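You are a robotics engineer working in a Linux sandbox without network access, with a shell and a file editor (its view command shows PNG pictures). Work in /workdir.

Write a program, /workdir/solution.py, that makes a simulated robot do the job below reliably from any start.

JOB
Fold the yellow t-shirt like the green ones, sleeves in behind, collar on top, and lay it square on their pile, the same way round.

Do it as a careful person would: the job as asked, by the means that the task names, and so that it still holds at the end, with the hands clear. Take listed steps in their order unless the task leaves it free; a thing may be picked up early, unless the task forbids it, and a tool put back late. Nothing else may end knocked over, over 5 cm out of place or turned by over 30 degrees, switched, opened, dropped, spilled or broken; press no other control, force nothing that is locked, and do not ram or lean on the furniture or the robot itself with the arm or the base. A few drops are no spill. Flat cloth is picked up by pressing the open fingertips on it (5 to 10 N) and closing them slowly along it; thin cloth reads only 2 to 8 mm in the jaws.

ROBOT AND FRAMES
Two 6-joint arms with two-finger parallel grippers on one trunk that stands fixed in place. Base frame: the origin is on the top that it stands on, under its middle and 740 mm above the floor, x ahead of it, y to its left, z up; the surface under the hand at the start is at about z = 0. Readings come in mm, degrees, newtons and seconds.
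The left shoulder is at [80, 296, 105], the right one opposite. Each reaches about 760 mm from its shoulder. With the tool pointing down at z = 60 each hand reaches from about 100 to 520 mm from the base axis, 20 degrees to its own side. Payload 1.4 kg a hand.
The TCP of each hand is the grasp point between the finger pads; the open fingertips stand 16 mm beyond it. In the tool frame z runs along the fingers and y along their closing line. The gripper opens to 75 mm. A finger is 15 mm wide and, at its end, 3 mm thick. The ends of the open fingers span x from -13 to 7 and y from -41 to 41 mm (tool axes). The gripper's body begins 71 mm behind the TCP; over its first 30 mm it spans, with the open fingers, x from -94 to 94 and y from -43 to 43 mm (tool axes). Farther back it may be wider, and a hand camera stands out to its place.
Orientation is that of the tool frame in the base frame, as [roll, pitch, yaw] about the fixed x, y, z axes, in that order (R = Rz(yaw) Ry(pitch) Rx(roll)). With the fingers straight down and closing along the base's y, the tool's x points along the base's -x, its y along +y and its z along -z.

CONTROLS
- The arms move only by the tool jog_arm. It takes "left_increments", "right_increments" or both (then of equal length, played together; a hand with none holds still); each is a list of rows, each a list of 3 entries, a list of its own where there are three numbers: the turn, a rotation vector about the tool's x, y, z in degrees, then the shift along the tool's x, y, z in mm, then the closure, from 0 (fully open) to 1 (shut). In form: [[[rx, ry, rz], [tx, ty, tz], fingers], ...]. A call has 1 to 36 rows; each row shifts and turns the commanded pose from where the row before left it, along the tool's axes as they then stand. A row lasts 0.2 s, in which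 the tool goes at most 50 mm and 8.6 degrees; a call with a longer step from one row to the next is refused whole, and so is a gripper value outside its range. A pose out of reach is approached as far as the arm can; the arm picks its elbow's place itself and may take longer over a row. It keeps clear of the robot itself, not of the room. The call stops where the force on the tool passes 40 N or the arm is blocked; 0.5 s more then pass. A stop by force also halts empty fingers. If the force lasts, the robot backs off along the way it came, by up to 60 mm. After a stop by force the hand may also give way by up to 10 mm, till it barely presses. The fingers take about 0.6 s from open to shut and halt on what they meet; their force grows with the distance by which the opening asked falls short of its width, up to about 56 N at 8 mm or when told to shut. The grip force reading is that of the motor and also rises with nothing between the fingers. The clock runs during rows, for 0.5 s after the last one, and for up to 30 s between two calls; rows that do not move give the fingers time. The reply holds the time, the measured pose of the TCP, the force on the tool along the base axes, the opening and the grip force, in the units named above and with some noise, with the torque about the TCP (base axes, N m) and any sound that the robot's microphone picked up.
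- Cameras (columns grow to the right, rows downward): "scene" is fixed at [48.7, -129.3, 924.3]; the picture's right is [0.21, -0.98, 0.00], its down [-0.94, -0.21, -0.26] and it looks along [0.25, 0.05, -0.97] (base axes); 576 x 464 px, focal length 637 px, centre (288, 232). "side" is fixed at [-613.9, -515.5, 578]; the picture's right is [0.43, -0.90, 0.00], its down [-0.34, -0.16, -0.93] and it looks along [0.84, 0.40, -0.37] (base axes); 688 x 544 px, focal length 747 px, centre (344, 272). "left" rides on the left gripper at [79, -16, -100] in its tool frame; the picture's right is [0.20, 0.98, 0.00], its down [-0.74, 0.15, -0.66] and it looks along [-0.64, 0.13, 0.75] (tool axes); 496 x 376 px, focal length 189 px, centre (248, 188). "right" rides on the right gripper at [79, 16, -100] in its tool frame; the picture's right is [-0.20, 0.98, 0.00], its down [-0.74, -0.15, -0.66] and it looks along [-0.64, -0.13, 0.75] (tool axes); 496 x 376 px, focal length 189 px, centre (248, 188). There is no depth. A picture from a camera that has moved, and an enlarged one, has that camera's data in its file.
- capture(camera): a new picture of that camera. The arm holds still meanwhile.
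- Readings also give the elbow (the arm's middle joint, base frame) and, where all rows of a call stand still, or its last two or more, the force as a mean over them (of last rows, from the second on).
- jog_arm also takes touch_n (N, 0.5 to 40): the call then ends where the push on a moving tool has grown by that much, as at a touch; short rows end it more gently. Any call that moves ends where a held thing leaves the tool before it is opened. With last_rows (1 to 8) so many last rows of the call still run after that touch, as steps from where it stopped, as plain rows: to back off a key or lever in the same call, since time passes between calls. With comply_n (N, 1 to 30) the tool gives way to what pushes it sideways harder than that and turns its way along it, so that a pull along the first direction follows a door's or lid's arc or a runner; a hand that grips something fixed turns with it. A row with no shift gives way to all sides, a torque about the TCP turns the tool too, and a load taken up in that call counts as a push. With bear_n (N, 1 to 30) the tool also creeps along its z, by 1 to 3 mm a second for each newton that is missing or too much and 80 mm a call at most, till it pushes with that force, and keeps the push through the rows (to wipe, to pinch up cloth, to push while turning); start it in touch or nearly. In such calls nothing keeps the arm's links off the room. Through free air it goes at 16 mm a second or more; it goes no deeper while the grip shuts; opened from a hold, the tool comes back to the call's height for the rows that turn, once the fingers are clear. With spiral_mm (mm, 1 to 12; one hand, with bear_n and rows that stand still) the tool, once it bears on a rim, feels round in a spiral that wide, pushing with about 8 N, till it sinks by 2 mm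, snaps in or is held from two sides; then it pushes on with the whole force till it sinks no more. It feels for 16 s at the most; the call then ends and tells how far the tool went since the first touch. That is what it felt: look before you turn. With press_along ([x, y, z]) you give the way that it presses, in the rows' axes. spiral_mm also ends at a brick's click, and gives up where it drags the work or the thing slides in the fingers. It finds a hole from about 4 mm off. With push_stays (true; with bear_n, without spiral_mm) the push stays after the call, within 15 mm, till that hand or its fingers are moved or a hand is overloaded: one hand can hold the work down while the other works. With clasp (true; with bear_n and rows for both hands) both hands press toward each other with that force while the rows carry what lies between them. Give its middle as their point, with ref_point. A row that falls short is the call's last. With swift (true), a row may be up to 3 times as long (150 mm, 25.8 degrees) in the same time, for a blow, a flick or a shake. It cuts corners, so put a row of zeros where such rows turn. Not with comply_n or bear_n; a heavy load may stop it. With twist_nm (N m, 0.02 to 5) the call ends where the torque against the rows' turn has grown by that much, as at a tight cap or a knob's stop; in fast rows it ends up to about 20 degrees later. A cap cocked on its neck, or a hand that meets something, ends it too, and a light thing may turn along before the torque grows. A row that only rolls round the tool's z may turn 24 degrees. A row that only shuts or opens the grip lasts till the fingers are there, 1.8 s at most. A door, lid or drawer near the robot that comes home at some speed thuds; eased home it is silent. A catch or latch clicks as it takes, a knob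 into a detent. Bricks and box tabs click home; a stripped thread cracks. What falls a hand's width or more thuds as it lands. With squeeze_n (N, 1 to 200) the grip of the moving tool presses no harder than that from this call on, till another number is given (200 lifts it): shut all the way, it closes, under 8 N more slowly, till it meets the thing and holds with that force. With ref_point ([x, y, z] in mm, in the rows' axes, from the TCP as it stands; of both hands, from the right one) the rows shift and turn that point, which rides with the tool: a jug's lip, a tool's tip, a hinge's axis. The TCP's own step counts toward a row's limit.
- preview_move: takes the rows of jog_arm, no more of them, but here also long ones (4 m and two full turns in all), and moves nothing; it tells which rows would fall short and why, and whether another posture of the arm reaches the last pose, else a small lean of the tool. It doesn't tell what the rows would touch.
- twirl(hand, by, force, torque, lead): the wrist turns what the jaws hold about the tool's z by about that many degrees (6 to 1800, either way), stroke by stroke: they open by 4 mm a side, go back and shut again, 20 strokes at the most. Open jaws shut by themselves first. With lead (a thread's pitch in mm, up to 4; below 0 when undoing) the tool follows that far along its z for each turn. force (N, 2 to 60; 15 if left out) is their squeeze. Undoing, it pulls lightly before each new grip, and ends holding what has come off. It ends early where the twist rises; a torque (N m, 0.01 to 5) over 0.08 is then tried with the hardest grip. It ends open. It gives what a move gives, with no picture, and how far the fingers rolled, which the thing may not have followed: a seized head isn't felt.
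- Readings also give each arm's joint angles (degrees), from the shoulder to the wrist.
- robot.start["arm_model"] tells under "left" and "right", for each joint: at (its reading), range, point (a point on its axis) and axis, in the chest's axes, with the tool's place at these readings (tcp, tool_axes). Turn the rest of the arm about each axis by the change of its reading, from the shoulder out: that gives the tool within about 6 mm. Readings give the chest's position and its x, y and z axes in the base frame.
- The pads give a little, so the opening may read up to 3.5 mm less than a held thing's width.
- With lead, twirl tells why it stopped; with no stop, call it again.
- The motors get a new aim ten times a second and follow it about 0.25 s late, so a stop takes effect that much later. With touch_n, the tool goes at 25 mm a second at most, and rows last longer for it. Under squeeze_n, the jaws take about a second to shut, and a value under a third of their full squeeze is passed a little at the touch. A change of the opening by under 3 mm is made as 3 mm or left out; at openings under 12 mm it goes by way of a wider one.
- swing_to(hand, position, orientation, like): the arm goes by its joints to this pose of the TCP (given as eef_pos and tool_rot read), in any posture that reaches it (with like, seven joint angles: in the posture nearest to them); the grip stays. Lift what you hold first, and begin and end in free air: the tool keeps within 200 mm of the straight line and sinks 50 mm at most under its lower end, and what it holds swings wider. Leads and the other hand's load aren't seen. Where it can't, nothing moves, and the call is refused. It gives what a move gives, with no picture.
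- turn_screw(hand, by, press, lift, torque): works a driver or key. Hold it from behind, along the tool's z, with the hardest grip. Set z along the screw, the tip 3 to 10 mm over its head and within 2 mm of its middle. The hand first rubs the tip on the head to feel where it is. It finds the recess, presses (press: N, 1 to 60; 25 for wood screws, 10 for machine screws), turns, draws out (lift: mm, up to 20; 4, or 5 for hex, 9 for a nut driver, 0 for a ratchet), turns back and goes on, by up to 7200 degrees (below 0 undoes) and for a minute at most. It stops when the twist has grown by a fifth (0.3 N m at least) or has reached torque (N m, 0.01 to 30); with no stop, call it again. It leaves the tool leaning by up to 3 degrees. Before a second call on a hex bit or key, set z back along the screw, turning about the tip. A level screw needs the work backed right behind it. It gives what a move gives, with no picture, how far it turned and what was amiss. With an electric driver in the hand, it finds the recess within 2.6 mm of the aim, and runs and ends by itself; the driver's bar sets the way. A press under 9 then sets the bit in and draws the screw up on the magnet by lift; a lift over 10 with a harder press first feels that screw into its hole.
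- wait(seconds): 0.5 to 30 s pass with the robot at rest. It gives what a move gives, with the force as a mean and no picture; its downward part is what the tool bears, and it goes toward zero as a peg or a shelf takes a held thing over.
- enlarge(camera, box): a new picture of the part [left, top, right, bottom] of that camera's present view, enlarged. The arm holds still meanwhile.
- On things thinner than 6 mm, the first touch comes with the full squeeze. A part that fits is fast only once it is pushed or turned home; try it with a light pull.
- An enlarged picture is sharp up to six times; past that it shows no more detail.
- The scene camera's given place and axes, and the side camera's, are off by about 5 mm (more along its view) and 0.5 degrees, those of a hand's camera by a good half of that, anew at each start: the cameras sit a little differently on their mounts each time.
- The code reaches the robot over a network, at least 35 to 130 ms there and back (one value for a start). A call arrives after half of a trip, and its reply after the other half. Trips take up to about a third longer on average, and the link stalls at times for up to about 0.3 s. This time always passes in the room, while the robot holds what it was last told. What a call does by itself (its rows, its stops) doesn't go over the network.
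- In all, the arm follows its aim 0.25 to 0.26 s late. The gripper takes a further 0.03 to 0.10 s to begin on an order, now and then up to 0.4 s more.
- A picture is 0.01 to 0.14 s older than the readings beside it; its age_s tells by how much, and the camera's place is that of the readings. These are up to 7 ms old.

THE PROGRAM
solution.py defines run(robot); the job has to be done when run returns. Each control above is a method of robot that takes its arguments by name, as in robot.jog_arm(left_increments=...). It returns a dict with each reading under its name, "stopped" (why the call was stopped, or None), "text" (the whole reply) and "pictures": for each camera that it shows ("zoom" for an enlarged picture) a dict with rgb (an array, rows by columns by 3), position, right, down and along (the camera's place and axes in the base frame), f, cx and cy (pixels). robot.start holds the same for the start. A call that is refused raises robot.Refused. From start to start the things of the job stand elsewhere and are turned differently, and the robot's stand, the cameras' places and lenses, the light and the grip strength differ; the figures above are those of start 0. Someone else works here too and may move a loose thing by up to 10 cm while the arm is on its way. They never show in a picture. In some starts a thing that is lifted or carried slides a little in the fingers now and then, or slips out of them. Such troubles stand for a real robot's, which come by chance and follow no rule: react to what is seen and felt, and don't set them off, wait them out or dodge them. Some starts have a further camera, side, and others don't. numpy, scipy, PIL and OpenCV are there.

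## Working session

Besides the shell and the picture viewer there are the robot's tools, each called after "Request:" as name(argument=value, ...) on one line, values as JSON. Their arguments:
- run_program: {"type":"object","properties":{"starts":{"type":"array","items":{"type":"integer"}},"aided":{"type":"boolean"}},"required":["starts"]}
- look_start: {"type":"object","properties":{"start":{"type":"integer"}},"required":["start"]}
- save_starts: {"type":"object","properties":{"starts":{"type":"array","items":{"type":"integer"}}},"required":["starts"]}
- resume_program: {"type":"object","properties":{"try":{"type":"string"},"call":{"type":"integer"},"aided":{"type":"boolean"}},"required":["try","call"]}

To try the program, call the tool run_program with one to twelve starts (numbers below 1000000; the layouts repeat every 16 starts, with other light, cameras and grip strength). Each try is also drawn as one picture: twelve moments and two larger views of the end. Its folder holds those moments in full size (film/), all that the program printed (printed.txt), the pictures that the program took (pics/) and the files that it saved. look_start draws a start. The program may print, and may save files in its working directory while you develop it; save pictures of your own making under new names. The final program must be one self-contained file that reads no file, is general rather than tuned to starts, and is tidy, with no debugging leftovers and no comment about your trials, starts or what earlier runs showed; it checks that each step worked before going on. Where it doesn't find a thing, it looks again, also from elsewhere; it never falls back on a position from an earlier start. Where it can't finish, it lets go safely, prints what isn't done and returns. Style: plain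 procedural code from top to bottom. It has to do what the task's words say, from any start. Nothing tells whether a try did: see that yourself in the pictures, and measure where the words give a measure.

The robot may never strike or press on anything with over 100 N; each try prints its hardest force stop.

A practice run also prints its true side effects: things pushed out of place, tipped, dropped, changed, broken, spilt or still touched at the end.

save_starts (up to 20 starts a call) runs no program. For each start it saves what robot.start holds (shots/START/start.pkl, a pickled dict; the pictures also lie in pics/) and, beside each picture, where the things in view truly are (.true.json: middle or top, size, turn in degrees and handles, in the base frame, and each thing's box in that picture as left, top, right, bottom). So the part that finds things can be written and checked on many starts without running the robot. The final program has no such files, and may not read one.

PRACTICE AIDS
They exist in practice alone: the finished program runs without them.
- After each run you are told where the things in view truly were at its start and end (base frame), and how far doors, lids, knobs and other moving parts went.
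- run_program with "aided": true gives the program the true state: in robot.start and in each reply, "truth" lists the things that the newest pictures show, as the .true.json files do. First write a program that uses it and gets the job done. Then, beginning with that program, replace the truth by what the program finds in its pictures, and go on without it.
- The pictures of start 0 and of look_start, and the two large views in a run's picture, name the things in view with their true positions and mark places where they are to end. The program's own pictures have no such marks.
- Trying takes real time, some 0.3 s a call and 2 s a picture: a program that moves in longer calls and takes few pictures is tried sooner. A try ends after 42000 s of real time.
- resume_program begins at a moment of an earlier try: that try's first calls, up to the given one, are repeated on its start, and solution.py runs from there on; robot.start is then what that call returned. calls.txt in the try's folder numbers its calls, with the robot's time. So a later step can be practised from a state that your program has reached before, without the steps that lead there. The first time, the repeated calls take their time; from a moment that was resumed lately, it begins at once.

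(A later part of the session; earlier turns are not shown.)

```bash
cd /workdir && wc -l parts/*.py && cat parts/05_dev.py parts/10_arm.py
```

```text
   43 parts/05_dev.py
  243 parts/10_arm.py
  231 parts/20_hands.py
  162 parts/30_sight.py
   86 parts/40_pile.py
  167 parts/50_spread.py
   95 parts/60_fold.py
  172 parts/70_stack.py
   45 parts/80_job.py
 1244 total
CAP = 215.0
import numpy as np; np.set_printoptions(suppress=True, linewidth=250)
def log(*a):
    with open("log.txt", "a") as f:
        print(*a, file=f)


def check_paths(paths):
    if last["time"] > CAP and not room.get("capped"):
        room["capped"] = True
        raise Unfinished("time cap")
    for h, p in paths.items():
        s = slack(h, p)
        if s.min() < -2.5: log("REACH", h, s.min().round(1), p[s.argmin()].round())
    both = [paths.get(h, aim[h][None]) for h in SIDE]
    n = max(len(b) for b in both)
    g = arms_apart(*[b[np.minimum(np.arange(n), len(b) - 1)] for b in both])
    if g.min() < 0: log("ARMS", g.min().round())


def show(tag="", hands=("left", "right")):
    log(tag, last["time"], *[f"{h[0]} {measured(h)[:6].round().astype(int).tolist()} e{(measured(h)-aim[h])[:3].round().astype(int).tolist()} gap {last[h+'_finger_gap']}".replace(", ", ",") for h in hands])


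def told(r):
    for t in r.get("truth", []):
        if "yellow" in t["name"]:
            log("   truth", str([t["own_corners"], t["neck"], t["lies_open"], t["top_z"]]).replace(".0", "").replace(" ", ""))


def boxed(b):
    log("BOX", last["time"], b["middle"].round(), round(heading(b["axis"])), b["size"].round(), round(b["fill"], 2), round(b["out"]))



def variant(robot):
    xy = [(449,-400),(397,-492),(500,-366),(450,-426),(472,-367),(474,-321),(525,-378),(406,-432),(475,-325),(524,-372),(470,-387),(469,-441),(493,-341),(450,-528),(449,-374),(479,-364)]
    g = [t for t in robot.start.get("truth", []) if "green" in t["name"]]
    if not g: return 0
    c = max((t.get("centre") or t.get("middle") for t in g), key=lambda c: c[2])
    k = int(np.argmin(np.linalg.norm(np.array(xy) - c[:2], axis=1)))
    log("variant", k)
    return k
import cv2
import numpy as np
from scipy import interpolate, ndimage, optimize, spatial
from scipy.spatial.transform import Rotation as Rot

# ---------------------------------------------------------------- the arms
# A hand's pose is [x, y, z, tilt, lean, spin, closure]: the fingertips stand at x, y, z; the fingers
# tilt from straight down away from the arm's base, lean sideways, and spin about themselves.

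SIDE = {"left": 1.0, "right": -1.0}
OTHER = {"left": "right", "right": "left"}
DOWN = np.diag([-1.0, 1.0, -1.0])
UPPER_ARM, FOREARM, FOREARM_BEND = 264.0, 252.2, 13.76
WRIST, HAND, HAND_OFFSET = 74.0, 165.7, 44.5
FINGERTIPS = np.array([-3.0, 0.0, 16.0])
JOINT_LOW = np.array([-135.0, -83.0, 7.0, -84.0, 8.0, -113.0])
JOINT_HIGH = np.array([135.0, 113.0, 169.0, 84.0, 172.0, 113.0])
MAST = np.array([[0.0, 0.0, 0.0], [0.0, 0.0, 70.0], [-200.0, 0.0, 750.0]])
UP = np.array([0.0, 0.0, 1.0])

room = {"wall": (np.array([0.70, 0.714, 0.0]), 541.0)}
aim = {}
last = {}


class Unfinished(Exception):
    """The job cannot go on; the message tells why."""


def unit(v):
    return np.asarray(v, float) / max(np.linalg.norm(v), 1e-9)


def heading(v):
    return np.degrees(np.arctan2(v[1], v[0]))


def toward(degrees):
    return np.array([np.cos(np.radians(degrees)), np.sin(np.radians(degrees))])


def left_of(v):
    return np.array([-v[1], v[0]])


def wrap(degrees):
    return (degrees + 180.0) % 360.0 - 180.0


def foot(hand):
    return np.array([60.0, 300.0 * SIDE[hand], 0.0])


def reach(hand, p):
    return np.linalg.norm(p[:2] - foot(hand)[:2])


def facing(hand, p):
    p = np.asarray(p, float)
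    return np.degrees(np.arctan2(p[..., 1] - foot(hand)[1], p[..., 0] - foot(hand)[0]))


def axes_of(hand, poses):
    """Tool axes (n, 3, 3) of poses (n, 7)."""
    poses = np.atleast_2d(poses)
    wrist = Rot.from_euler("YXZ", poses[:, 3:6] * [-1, 1, -1], degrees=True)
    return (Rot.from_euler("z", facing(hand, poses)[:, None], degrees=True) * wrist).as_matrix() @ DOWN


def pose_of(hand, p, axes, closure):
    """The pose with the fingertips at p and these tool axes; or one pose for each of many axes."""
    turned = Rot.from_euler("z", -facing(hand, p), degrees=True) * Rot.from_matrix(axes @ DOWN)
    poses = np.zeros(np.shape(axes)[:-2] + (7,))
    poses[..., :3], poses[..., 3:6], poses[..., 6] = p, turned.as_euler("YXZ", degrees=True) * [-1, 1, -1], closure
    return poses


def posture(hand, poses):
    """Joint angles and the places of the arm's parts for poses (n, 7)."""
    poses = np.atleast_2d(poses)
    R = axes_of(hand, poses)
    p = poses[:, :3] - R @ FINGERTIPS
    x, z = R[:, :, 0], R[:, :, 2]
    root = foot(hand) + 105.0 * UP
    w = p - HAND_OFFSET * x - HAND * z - root
    yaw = np.arctan2(w[:, 1], w[:, 0])
    out = np.stack([np.cos(yaw), np.sin(yaw), 0 * yaw], 1)
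    pitch = np.arctan2((z * out).sum(1), z[:, 2]) % (2 * np.pi)
    r = (w * out).sum(1) - 20.0 - WRIST * np.sin(pitch)
    h = w[:, 2] - WRIST * np.cos(pitch)
    cosine = (r * r + h * h - UPPER_ARM ** 2 - FOREARM ** 2) / (2 * UPPER_ARM * FOREARM)
    bend = np.arccos(np.clip(cosine, -1, 1))
    shoulder = np.arctan2(r, h) - np.arctan2(FOREARM * np.sin(bend), UPPER_ARM + FOREARM * np.cos(bend))
    elbow = bend + np.radians(FOREARM_BEND)
    x0 = np.cos(pitch)[:, None] * out - np.sin(pitch)[:, None] * UP
    roll = np.arctan2((x * np.cross(z, x0)).sum(1), (x * x0).sum(1))
    swing = np.arccos(np.clip((z * np.cross(UP, out)).sum(1), -1, 1))
    angles = np.degrees(np.stack([yaw, shoulder, elbow, pitch - shoulder - elbow, swing, roll], 1))
    parts = {
        "shoulder": root + 20.0 * out,
        "elbow": root + (20.0 + UPPER_ARM * np.sin(shoulder))[:, None] * out + UPPER_ARM * np.cos(shoulder)[:, None] * UP,
        "wrist": root + (20.0 + r)[:, None] * out + h[:, None] * UP,
        "cuff": root + w,
        "body": p + R @ np.array([-44.0, 0.0, -90.0]),
        "camera": p + R @ np.array([79.0, -16.0 * SIDE[hand], -100.0]),
        "motor": root + w - 50.0 * x0,
        "tip": poses[:, :3],
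    }
    return angles, 200.0 * (np.interp(poses[:, 2], [60.0, 160.0], [0.80, 0.95]) - cosine), parts


def segment_distance(p, a, b):
    d = b - a
    s = np.clip(((p - a) * d).sum(-1) / (d * d).sum(-1), 0, 1)
    return np.linalg.norm(p - a - s[..., None] * d, axis=-1)


def slack(hand, poses):
    """How far poses stay inside the joints' ranges and clear of robot and room; below 0 they don't."""
    angles, stretch, parts = posture(hand, poses)
    normal, wall = room["wall"]
    gaps = [segment_distance(parts["camera"], parts["shoulder"], parts["elbow"]) - 62.0,
            np.linalg.norm(parts["camera"] - parts["shoulder"], axis=1) - 85.0,
            parts["camera"][:, 2] - 32.0, parts["body"][:, 2] - 48.0]
    for name, radius in (("tip", 22.0), ("camera", 28.0), ("body", 62.0), ("cuff", 50.0), ("motor", 45.0), ("wrist", 55.0)):
        at = parts[name]
        gaps += [wall - 10.0 - radius - at @ normal,
                 segment_distance(at, foot(hand), foot(hand) + 105.0 * UP) - 45.0 - radius,
                 segment_distance(at, MAST[0], MAST[1]) - 55.0 - radius,
                 segment_distance(at, MAST[1], MAST[2]) - 28.0 - radius]
    in_range = np.minimum(angles - JOINT_LOW, JOINT_HIGH - angles).min(1)
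    return np.minimum(np.minimum(in_range, stretch), np.min(gaps, axis=0) / 2.0)


def arm_balls(hand, poses):
    """The arm as a chain of balls: middles (n, m, 3) and radii (m)."""
    parts = posture(hand, poses)[2]
    balls = [(parts["camera"], 26.0), (parts["body"], 60.0), (parts["cuff"], 48.0), (parts["motor"], 42.0), (parts["tip"], 14.0),
             (0.5 * (parts["tip"] + parts["body"]), 38.0)]
    for a, b in (("shoulder", "elbow"), ("elbow", "wrist")):
        balls += [(parts[a] + s * (parts[b] - parts[a]) + 20.0 * UP, 48.0) for s in (0.25, 0.5, 0.75, 1.0)]
    return np.stack([b[0] for b in balls], 1), np.array([b[1] for b in balls])


def arms_apart(left, right):
    """The gap between the two arms for paired poses."""
    a, ra = arm_balls("left", left)
    b, rb = arm_balls("right", right)
    return (np.linalg.norm(a[:, :, None] - b[:, None], axis=3) - ra[:, None] - rb).min((1, 2))


def within_reach(hand, poses):
    """The poses, each with its tilt changed as little as the arm needs."""
    poses = np.array(np.atleast_2d(poses), float)
    changes = np.array(sorted(np.arange(-60.0, 121.0, 3.0), key=abs))
    tried = np.repeat(poses[:, None], len(changes), 1)
    tried[:, :, 3] += changes
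    room_left = slack(hand, tried.reshape(-1, 7)).reshape(len(poses), -1)
    return tried[np.arange(len(poses)), np.argmax(np.minimum(room_left, 0.0), axis=1)]


def plan_paths(routes, speed, start=None):
    """One pose a row for each hand, through its waypoints; the hands pass their waypoints together."""
    count = max(len(r) for r in routes.values())
    points = {h: np.array([(start or aim)[h]] + [r[min(i, len(r) - 1)] for i in range(count)], float)
              for h, r in routes.items()}
    spans = np.max([np.abs(np.diff(w, axis=0) * [1, 1, 1, 3, 3, 3, 60]).max(1) for w in points.values()], axis=0)
    marks = np.concatenate([[0.0]] + [i + np.linspace(0, 1, int(s / 12.0) + 2)[1:] for i, s in enumerate(spans)])
    fine, cost = {}, np.full(len(marks) - 1, 1e-4)
    for hand, w in points.items():
        path = within_reach(hand, np.stack([np.interp(marks, np.arange(count + 1), c) for c in w.T], 1))
        path[1:-1, 3] = ndimage.uniform_filter1d(path[:, 3], 3, mode="nearest")[1:-1]
        path[0] = w[0]
        R = Rot.from_matrix(axes_of(hand, path))
        turn = np.degrees((R[:-1].inv() * R[1:]).magnitude())
        shift = np.linalg.norm(np.diff(path[:, :3] - R.apply(FINGERTIPS), axis=0), axis=1)
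        cost = np.max([cost, shift / (0.2 * speed), turn / (8.0 if speed <= 245 else 16.0), np.abs(np.diff(path[:, 6])) / 0.34], axis=0)
        fine[hand] = path
    clock = np.concatenate([[0.0], np.cumsum(cost)])
    ticks = np.linspace(0, clock[-1], int(np.ceil(clock[-1] - 1e-6)) + 1)[1:]
    return {h: np.stack([np.interp(ticks, clock, c) for c in path.T], 1) for h, path in fine.items()}


def measured(hand):
    axes = Rot.from_euler("xyz", last[hand + "_tool_rot"], degrees=True).as_matrix()
    gap = last[hand + "_finger_gap"]
    closure = 1.0 if gap < 12.0 else opening(gap)
    return pose_of(hand, np.array(last[hand + "_eef_pos"], float) + axes @ FINGERTIPS, axes, closure)


def anchor(robot, hand):
    """Makes the commanded pose known again: the hand is sent to where it stands."""
    aim[hand] = measured(hand)
    try:
        last.update(robot.swing_to(hand=hand, position=last[hand + "_eef_pos"], orientation=last[hand + "_tool_rot"]))
    except robot.Refused as e:
        log("ANCHOR", e)  # DEV
        pass


def play(robot, paths, **options):
    """Sends the hands along paths of one pose a row. False if the robot stopped short."""
    count = max(len(p) for p in paths.values())
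    paths = {h: np.asarray(p)[np.minimum(np.arange(count), len(p) - 1)] for h, p in paths.items()}
    for first in range(0, count, 36):
        rows, swift = {}, False
        for hand, path in paths.items():
            poses = np.vstack([aim[hand], path[first:first + 36]])
            R = Rot.from_matrix(axes_of(hand, poses))
            turns = (R[:-1].inv() * R[1:]).as_rotvec(degrees=True)
            shifts = R[:-1].inv().apply(np.diff(poses[:, :3] - R.apply(FINGERTIPS), axis=0))
            swift |= bool(np.linalg.norm(turns, axis=1).max() > 8.55 or np.linalg.norm(shifts, axis=1).max() > 49.5)
            rows[hand + "_increments"] = [[t.tolist(), s.tolist(), float(np.clip(c, 0, 1))]
                                          for t, s, c in zip(turns, shifts, poses[1:, 6])]
        reply = robot.jog_arm(**rows, **options, **({"swift": True} if swift else {}))
        last.update(reply)
        for hand, path in paths.items():
            aim[hand] = np.array(path[first:first + 36][-1])
        if reply["stopped"] or any("out of reach" in key for key in reply):
            log("STOP", reply["stopped"], [str(v)[:90] for k, v in reply.items() if "out of reach" in k], [(measured(h)[:3].round().tolist(), last[h + "_force"]) for h in paths])  # DEV
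            for hand in paths:
                anchor(robot, hand)
            return False
    return True


def move(robot, routes, speed=240.0, rest=0, **options):
    paths = plan_paths(routes, speed)
    check_paths(paths)  # DEV
    return play(robot, {h: np.vstack([p] + [p[-1:]] * rest) for h, p in paths.items()}, **options)


def changed(pose, xy=None, z=None, tilt=None, lean=None, spin=None, closure=None):
    """A copy of a pose with some of its values replaced."""
    pose = np.array(pose, float)
    for where, value in ((slice(0, 2), xy), (2, z), (3, tilt), (4, lean), (5, spin), (6, closure)):
        if value is not None:
            pose[where] = value
    return pose


def opening(mm):
    return 1.0 - mm / 75.0
```

```bash
cd /workdir && cat parts/20_hands.py parts/30_sight.py
```

```text
# ---------------------------------------------------------------- handling cloth

ELBOW_ROOM = 36.0


def parked(hand):
    """A pose that leaves the table free for the scene camera."""
    return np.array([*{"left": (60.0, 480.0), "right": (130.0, -510.0)}[hand], 110.0, 0.0, 0.0, 0.0, opening(40)])


def ready(hand):
    """The pose by way of which a hand leaves its parking place and returns to it."""
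    return changed(parked(hand), xy=foot(hand)[:2] + [190.0, -20.0 * SIDE[hand]], z=130.0)


def grip_choices(hand, xy, closing, leeway=0.0, z=0.0, roll=0.0):
    """Poses that pinch at a point along a heading, as (cost, pose), best first."""
    ways = np.array([(closing + half + turn, tilt, lean + (roll if half else -roll), abs(turn), abs(lean))
                     for half in (0.0, 180.0) for turn in np.arange(-leeway, leeway + 1.0, 15.0)
                     for tilt in np.arange(-60.0, 61.0, 5.0) for lean in (0.0, -10.0, 10.0, -20.0, 20.0)])
    axes = Rot.from_euler("ZYX", np.stack([ways[:, 0] - 90.0, -ways[:, 1], ways[:, 2]], 1), degrees=True).as_matrix() @ DOWN
    poses = pose_of(hand, np.array([xy[0], xy[1], z]), axes, 0.0)
    out = 10.0 * unit(xy - foot(hand)[:2])
    fits = np.min([slack(hand, poses + [*step, 0, 0, 0, 0]) for step in ((0, 0, 0), (*out, 30), (*-out, 30))], axis=0) >= 0
    radial = np.abs(np.sin(np.radians(poses[:, 5]))) * max(reach(hand, xy) - 380.0, 0.0)
    cost = np.abs(ways[:, 1]) + 4.0 * ways[:, 4] + 0.35 * ways[:, 3] + 0.04 * np.abs(poses[:, 5]) + 0.4 * radial
    return [(cost[i], poses[i]) for i in np.argsort(cost) if fits[i]]


def holds(hand):
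    return 0.8 < last[hand + "_finger_gap"] < 25.0 and aim[hand][6] > 0.99


def route_to(hand, pose, clear):
    """Waypoints through free air to a pose."""
    route = [changed(aim[hand], z=max(aim[hand][2], clear))]
    if SIDE[hand] * (aim[hand][1] - foot(hand)[1]) > 60.0 and aim[hand][0] < 200.0:
        route.append(changed(ready(hand), spin=0.4 * pose[5], closure=pose[6]))
    return route + [changed(pose, z=max(pose[2], clear)), pose]


def give_of(hand, xy):
    """How far beyond the fingertips the soft arm has to be sent to press with about 7 N."""
    return 13.0 + 0.04 * max(reach(hand, xy) - 240.0, 0.0)


def droop_of(hand, xy):
    """How much lower than they read the fingertips of a far stretched arm may stand."""
    return 0.12 * max(reach(hand, xy) - 430.0, 0.0)


def closing_line(hand, pose, way):
    """The level direction in which the fingers close, the one of its two senses that lies nearer to way."""
    line = unit(axes_of(hand, pose)[0, :2, 1])
    return line if line @ way > 0 else -line


def pinch(robot, grips, inward=None, depth=20.0, gap=36.0, clear=75.0, press=True):
    """Presses the open fingertips on the cloth and closes them. grips: hand -> pose.

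    With inward (hand -> direction) a hand takes an edge: its camera sets one finger about depth inside that edge,
    and the hand moves as it closes, so that this finger stands still.
    Returns the holds: for each hand its pose and how far inside the edge it has closed."""
    lines = {h: closing_line(h, g, inward[h]) if inward else np.zeros(2) for h, g in grips.items()}
    starts = {h: changed(g, g[:2] - 0.5 * gap * lines[h], closure=opening(gap)) for h, g in grips.items()}
    hovers = {h: changed(s, z=s[2] + 20.0 + droop_of(h, s)) for h, s in starts.items()}
    routes = {h: route_to(h, hover, starts[h][2] + clear) for h, hover in hovers.items()}
    longest = max(len(r) for r in routes.values())
    if not move(robot, {h: r[:1] * (longest - len(r)) + r for h, r in routes.items()}, speed=300.0):
        return {}
    show("  hover", grips)  # DEV
    lows = {h: changed(s, s[:2] - 0.5 * np.clip(measured(h)[:2] - s[:2], -12.0, 12.0),
                       s[2] + (7.0 - 0.8 * give_of(h, s) + 0.5 * droop_of(h, s) if press else 0.0)) for h, s in starts.items()}
    play(robot, {h: np.array([0.5 * (hovers[h] + low), low, low]) for h, low in lows.items()})
    depths, astray = dict.fromkeys(grips, depth), list(inward or ())
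    for moves_left in (2, 1, 0):
        paths = {}
        for hand in astray:
            inside = edge_under(robot.capture(camera=hand)["pictures"][hand], measured(hand)[:3], lines[hand])
            depths[hand] = depth if inside is None else inside + 0.5 * gap
            log("  edge", hand, inside, measured(hand)[:3].round())  # DEV
            if abs(depth - depths[hand]) > 7.0 and moves_left:
                top = max(hovers[hand][2], measured(hand)[2] + 16.0)
                lifted = changed(lows[hand], z=top)
                lows[hand] = changed(lows[hand], lows[hand][:2] + np.clip(depth - depths[hand], -25.0, 25.0) * lines[hand])
                over = changed(lows[hand], z=top)
                paths[hand] = np.array([lifted, lifted, over, 0.5 * (over + lows[hand]), lows[hand], lows[hand]])
        astray = list(paths)
        if paths:
            play(robot, paths)
    held, paths = {}, {}
    for hand, grip in grips.items():
        at, slide = measured(hand), 0.5 * gap * lines[hand]
        held[hand] = changed(grip, at[:2] + slide, at[2], closure=1.0), np.clip(depths[hand], depth - 10.0, depth + 10.0)
        deeper = max(aim[hand][2] - at[2] + give_of(hand, at), 3.0) if press else 0.0
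        pressed = changed(aim[hand], aim[hand][:2] - 0.7 * deeper * unit(at[:2] - foot(hand)[:2]), aim[hand][2] - deeper)
        paths[hand] = pressed, changed(pressed, pressed[:2] + slide, pressed[2] - 2.0, closure=1.0)
    for _ in range(3):
        pressed = {h: changed(p[0], closure=aim[h][6]) for h, p in paths.items()}
        if play(robot, {h: np.vstack([0.5 * (aim[h] + pressed[h]), np.linspace(pressed[h], p[1], 6), p[1]]) for h, p in paths.items()}):
            break
    show("  pinch", grips)  # DEV
    return held


def take_hold(robot, grips, inward, at_edge=True, depth=20.0, gap=36.0):
    """Pinches, and again farther in with a hand that stays empty. Returns the holds, or None."""
    if grips is None:
        log("NO GRIP")  # DEV
        return None
    held = {}
    for extra in (0.0, 8.0):
        empty = {h: changed(g, g[:2] + extra * inward[h]) for h, g in grips.items() if not holds(h)}
        if extra:
            move(robot, {h: [changed(aim[h], z=grips[h][2] + 50.0, closure=opening(30.0))] for h in empty})
        held.update(pinch(robot, empty, {h: inward[h] for h in empty} if at_edge else None, depth + extra, gap + extra, 50.0 if extra else 75.0))
        if all(holds(hand) for hand in grips):
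            return held
    let_go(robot)
    return None


def carry(robot, routes, speed, rest=0):
    """Moves hands that hold cloth. If one loses it or is stopped, both set it down and the answer is False."""
    if move(robot, routes, speed, rest) and all(holds(hand) for hand in routes):
        return True
    let_go(robot)
    return False


def held_at(hand, xy, z):
    """The pose of a hand that holds cloth at a point, as upright as it can."""
    return changed(aim[hand], xy, z, tilt=min(aim[hand][3], 20.0), lean=0.0)


def is_parked(hand):
    return np.linalg.norm(aim[hand][:3] - parked(hand)[:3]) < 1.0


def park(robot, leads):
    """Sends hands to their parking places by way of leads (hand -> waypoints); one by one if they are stopped."""
    routes = {h: lead + [ready(h), parked(h)] for h, lead in leads.items() if not is_parked(h)}
    if not routes or move(robot, routes, speed=300.0):
        return
    for hand in 2 * list(routes):
        clear = changed(aim[hand], aim[hand][:2] + 0.25 * (ready(hand)[:2] - aim[hand][:2]), max(aim[hand][2], 100.0) + 20.0)
        if is_parked(hand) or move(robot, {hand: [clear, ready(hand), parked(hand)]}):
            continue
        axes = axes_of(hand, ready(hand))[0]
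        try:
            last.update(robot.swing_to(hand=hand, position=(ready(hand)[:3] - axes @ FINGERTIPS).tolist(),
                                       orientation=Rot.from_matrix(axes).as_euler("xyz", degrees=True).tolist()))
            aim[hand] = changed(ready(hand), closure=aim[hand][6])
        except robot.Refused:
            continue


def let_go(robot, away=None, gap=24.0, hands=tuple(SIDE), stay=False):
    """Lowers what the hands hold, opens them, strokes the cloth out along away (hand -> step) and parks them."""
    shut = [hand for hand in hands if aim[hand][6] > 0.9]
    high = [hand for hand in shut if holds(hand) and aim[hand][2] > 90.0]
    if high:
        move(robot, {h: [changed(aim[h], z=70.0)] for h in high})
    if shut:
        play(robot, {h: np.array([changed(aim[h], z=aim[h][2] + k, closure=opening(gap)) for k in (0.6, 1.2, 1.8)]) for h in shut})
    leads = {h: 2 * [changed(aim[h], z=max(aim[h][2], 110.0))] for h in hands}
    for hand in shut:
        off = aim[hand][:2] + (away[hand] if away else 0.0)
        leads[hand] = [changed(aim[hand], off, aim[hand][2] + 25.0, closure=opening(gap)),
                       changed(aim[hand], off + 15.0 * unit(ready(hand)[:2] - off), aim[hand][2] + 80.0, closure=opening(gap))]
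    if stay:
        move(robot, leads, speed=300.0)
    else:
        park(robot, leads)


def carried(hand, grip, xy, z, upright=1.0, turn=0.0):
    """The pose of a hand that has carried its hold elsewhere, turned it, and come so much of the way upright."""
    spin = grip[5] + wrap(facing(hand, xy) - facing(hand, grip)) - turn
    return changed(grip, xy, z, (1.0 - upright) * grip[3], (1.0 - upright) * grip[4], spin, 1.0)


def grips_for(wishes, z=0.0):
    """The best poses to pinch with, or None. wishes: hand -> (point, closing heading, leeway, point to go on to)."""
    choices = {}
    for hand, (xy, closing, leeway, to) in wishes.items():
        found = grip_choices(hand, np.asarray(xy, float), closing, leeway, z)[:200]
        if found and to is not None:
            ends = within_reach(hand, [carried(hand, grip, to, z + 20.0) for _, grip in found])
            found = [choice for choice, room_left in zip(found, slack(hand, ends)) if room_left >= 0]
        if not found:
            return None
        choices[hand] = found[:100]
    if len(choices) == 1:
        return {hand: found[0][1] for hand, found in choices.items()}
    pairs = sorted(((a + b, left, right) for a, left in choices["left"] for b, right in choices["right"]), key=lambda p: p[0])
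    clear = arms_apart(np.array([p[1] for p in pairs]), np.array([p[2] for p in pairs])) >= ELBOW_ROOM
    return dict(zip(SIDE, pairs[np.argmax(clear)][1:])) if clear.any() else None


def leaned_apart(routes):
    """Routes of both hands, with the hands leaned away from each other where they come close."""
    result = {hand: [] for hand in SIDE}
    for poses in zip(routes["left"], routes["right"]):
        hinge = np.array([*left_of(unit(poses[0][:2] - poses[1][:2])), 0.0])
        tried = []
        for hand, pose in zip(SIDE, poses):
            leans = Rot.from_rotvec(np.outer(np.arange(0.0, 41.0, 5.0), SIDE[hand] * hinge), degrees=True)
            tried.append(within_reach(hand, pose_of(hand, pose[:3], leans.as_matrix() @ axes_of(hand, pose)[0], pose[6])))
        best = np.argmax(np.minimum(arms_apart(*tried), ELBOW_ROOM))
        for hand, options in zip(SIDE, tried):
            result[hand].append(options[best])
    return result


def tipped(hand, pose, way, degrees):
    """The pose with the hand's body leaned toward a level direction."""
    turn = Rot.from_rotvec(degrees * np.array([*left_of(unit(way)), 0.0]), degrees=True)
    return pose_of(hand, pose[:3], turn.as_matrix() @ axes_of(hand, pose)[0], pose[6])


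def arc(hand, hold, step, end, rise=0.42, tip=0.0):
    """Waypoints that carry a held edge over by a step; the hand ends higher by end and leaned that way by tip."""
    lift = 0.5 * give_of(hand, hold)
    route = [changed(hold, z=hold[2] + lift)]
    for s in np.linspace(0.0, 1.0, 7)[1:]:
        z = hold[2] + lift + (end - lift) * s + rise * np.linalg.norm(step) * np.sin(np.pi * s)
        route.append(tipped(hand, carried(hand, hold, hold[:2] + (0.5 - 0.5 * np.cos(np.pi * s)) * step, z, s), step, tip * s))
    return route


# ---------------------------------------------------------------- seeing
# Pictures are redrawn as seen from straight above, on one grid over the table.

CELL = 2.0
GRID = np.stack(np.meshgrid(np.arange(-160.0, 800.0, CELL), np.arange(-760.0, 620.0, CELL), indexing="ij"), -1)


def project(picture, points):
    """Pixel (column, row) and depth of points (..., 3)."""
    d = np.asarray(points, float) - picture["position"]
    depth = d @ np.asarray(picture["along"], float)
    scale = picture["f"] / np.maximum(depth, 1.0)
    return np.stack([picture["cx"] + scale * (d @ np.asarray(picture["right"], float)),
                     picture["cy"] + scale * (d @ np.asarray(picture["down"], float))], -1), depth


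def sample(picture, xy, z):
    """The picture's colours at places (rows, columns, 2) of a level plane, and which of them it shows."""
    pixels, depth = project(picture, np.concatenate([xy, np.full(xy.shape[:2] + (1,), float(z))], -1))
    rgb = np.asarray(picture["rgb"], np.float32)
    shown = (depth > 20.0) & (pixels > 1.0).all(-1) & (pixels < np.array(rgb.shape[1::-1]) - 1.0).all(-1)
    pixels = np.clip(pixels - 0.5, -5.0, 5000.0).astype(np.float32)
    return cv2.remap(cv2.GaussianBlur(rgb, (0, 0), 0.8), pixels[..., 0], pixels[..., 1], cv2.INTER_LINEAR), shown


def tints(colours):
    """How yellow and how green colours are, whatever their brightness."""
    r, g, b = np.moveaxis(np.log(colours + 4.0), -1, 0)
    return (g - b) - 0.6 * (r - g), g - r


def largest_patch(mask):
    labels, count = ndimage.label(ndimage.binary_opening(mask, iterations=1))
    if not count:
        return np.zeros_like(mask)
    return ndimage.binary_fill_holes(labels == 1 + np.argmax(np.bincount(labels.ravel())[1:]))


def yellow_mask(colours, shown):
    """Where the yellow cloth is, told from the bare table round it."""
    yellow, green = tints(colours)
    lit = shown & (colours.max(-1) > 0.3 * np.percentile(colours.max(-1)[shown], 80))
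    warm = lit & (green < -0.03)
    if warm.sum() < 200:
        return np.zeros_like(shown)
    table, cloth = np.percentile(yellow[warm], [20.0, 99.0])
    if cloth - table < 0.2:
        return np.zeros_like(shown)
    for _ in range(3):
        mask = largest_patch(shown & (green < 0.0) & (colours.max(-1) > 25.0) & (yellow > 0.5 * (table + cloth)))
        rim = ndimage.binary_dilation(mask, iterations=12) & ~ndimage.binary_dilation(mask, iterations=3) & warm
        if mask.sum() < 50 or rim.sum() < 50:
            break
        table, cloth = np.median(yellow[rim]), np.median(yellow[mask])
    return mask


def outline_of(mask):
    contour = max(cv2.findContours(mask.astype(np.uint8), cv2.RETR_EXTERNAL, cv2.CHAIN_APPROX_NONE)[0], key=len)[:, 0]
    return GRID[contour[:, 1], contour[:, 0]]


def on_table(xy):
    normal, wall = room["wall"]
    return (xy @ normal[:2] < wall - 3.0) & (xy @ normal[:2] > -240.0)


def shirt_in(picture, z=4.0):
    colours, shown = sample(picture, GRID, z)
    mask = yellow_mask(colours, shown & on_table(GRID))
    if mask.sum() * CELL ** 2 < 4000.0:
        return None
    printed = ndimage.binary_opening(mask & (colours[..., 2] > colours[..., 0] + 3.0))
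    return {"points": GRID[mask], "outline": outline_of(mask), "area": mask.sum() * CELL ** 2, "print": GRID[printed]}


def edges_along(points, origin, axis, stations):
    """The cloth's right and left edges (offsets to the left of an axis) at stations along that axis."""
    along, across = (points - origin) @ axis, (points - origin) @ left_of(axis)
    slices = [across[np.abs(along - v) <= 2.5] for v in stations]
    return np.array([(s.min(), s.max()) if len(s) else (np.nan, np.nan) for s in slices])


def body_frame(shirt, axis):
    """The middle of the hem, the direction to the collar, the width and the length of a shirt that lies flat."""
    points = shirt["points"]
    hem = points.mean(0)
    for _ in range(3):
        hem = hem + axis * np.percentile((points - hem) @ axis, 1.0)
        stations = np.arange(35.0, 230.0, 8.0)
        edges = edges_along(points, hem, axis, stations)
        seen = np.isfinite(edges[:, 0])
        slope, offset = np.polyfit(stations[seen], edges[seen].mean(1), 1)
        hem, axis = hem + offset * left_of(axis), unit(axis + slope * left_of(axis))
    ends = edges_along(points, hem, -left_of(axis), np.arange(-60.0, 61.0, 10.0))
    start = np.nanmedian(ends[:, 0])
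    return {"hem": hem + start * axis, "axis": axis, "width": np.nanmedian(edges[:, 1] - edges[:, 0]) + CELL,
            "length": np.nanpercentile(ends[:, 1], 75) - start + CELL}


def box_of(shirt, axis):
    """The rectangle that a folded shirt fills, with how fully it does and how far anything sticks out of it."""
    origin = shirt["points"].mean(0)
    best = None
    for turn in np.arange(-24.0, 25.0, 1.0):
        way = toward(heading(axis) + turn)
        frame = np.array([way, left_of(way)])
        local = (shirt["points"] - origin) @ frame.T
        low, high = np.percentile(local, [1.5, 98.5], axis=0)
        size = (high - low) / 0.97
        if best is None or size.prod() < best["size"].prod():
            best = {"middle": origin + 0.5 * (low + high) @ frame, "axis": way, "size": size, "fill": shirt["area"] / size.prod(),
                    "out": (np.abs(local - 0.5 * (low + high)) - 0.5 * size).max()}
    return best


def edge_under(picture, tips, inward):
    """How far inside the cloth's edge the point between the fingertips stands, along inward; None if no edge shows."""
    steps = np.arange(-62.0, 62.5, 1.0)
    near = left_of(inward) * np.sign(left_of(inward) @ (np.asarray(picture["position"], float)[:2] - tips[:2]))
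    colours, _ = sample(picture, tips[:2] + steps[None, :, None] * inward + np.arange(6.0, 15.0, 2.0)[:, None, None] * near, tips[2] + 2.0)
    yellow = np.median(tints(colours)[0], axis=0)
    yellow = np.clip(yellow, *np.percentile(yellow, [20.0, 80.0]))
    rise = np.convolve(yellow, np.repeat([1.0, -1.0], 12) / 12.0, "valid")
    return -(steps[np.argmax(rise)] + 11.5) if rise.max() > 0.1 else None


def plate_seen(picture, hand):
    """Where the inner end of an arm's base plate seems to be, and where it is; None if it is out of view."""
    x, y = np.meshgrid(np.arange(-25.0, 145.5, 0.5), np.arange(145.0, 265.5, 0.5), indexing="ij")
    plate = (np.abs(x - foot(hand)[0]) < 35.0) & (y > 200.0)
    colours, shown = sample(picture, np.stack([x, SIDE[hand] * y], -1)[50:-50, 50:-50], 2.0)
    if shown.mean() < 0.3:
        return None
    dark, bright = np.percentile(colours.sum(-1)[shown], [3.0, 80.0])
    vote = shown * np.clip(4.0 * (0.5 * (dark + bright) - colours.sum(-1)) / (bright - dark + 1.0), -1.0, 1.0)
    fit = cv2.matchTemplate(2.0 * plate.astype(np.float32) - 1.0, vote.astype(np.float32), cv2.TM_CCORR) / np.abs(vote).sum()
    if fit.max() < 0.8:
        return None
    shift = 25.0 - 0.5 * np.array(np.unravel_index(np.argmax(fit), fit.shape))
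    place = np.array([foot(hand)[0], 200.0 * SIDE[hand], 2.0])
    return place + [shift[0], SIDE[hand] * shift[1], 0.0], place


def remounted(picture, error):
    """The picture with its camera shifted (mm) and turned (degrees) by error."""
    turn = Rot.from_rotvec(error[3:], degrees=True)
    axes = {k: turn.apply(np.array(picture[k], float)) for k in ("right", "down", "along")}
    return {**picture, **axes, "position": np.asarray(picture["position"], float) + error[:3]}


def scene_error(picture):
    """How the scene camera sits on its mount, judged by the robot's own base plates."""
    marks = [mark for mark in (plate_seen(picture, hand) for hand in SIDE) if mark]

    def misfit(error):
        pixels = [project(remounted(picture, error), true)[0] - project(picture, seen)[0] for seen, true in marks]
        return np.concatenate(pixels + [error / [5.0, 5.0, 8.0, 0.5, 0.5, 0.5]])

    return optimize.least_squares(misfit, np.zeros(6)).x
```

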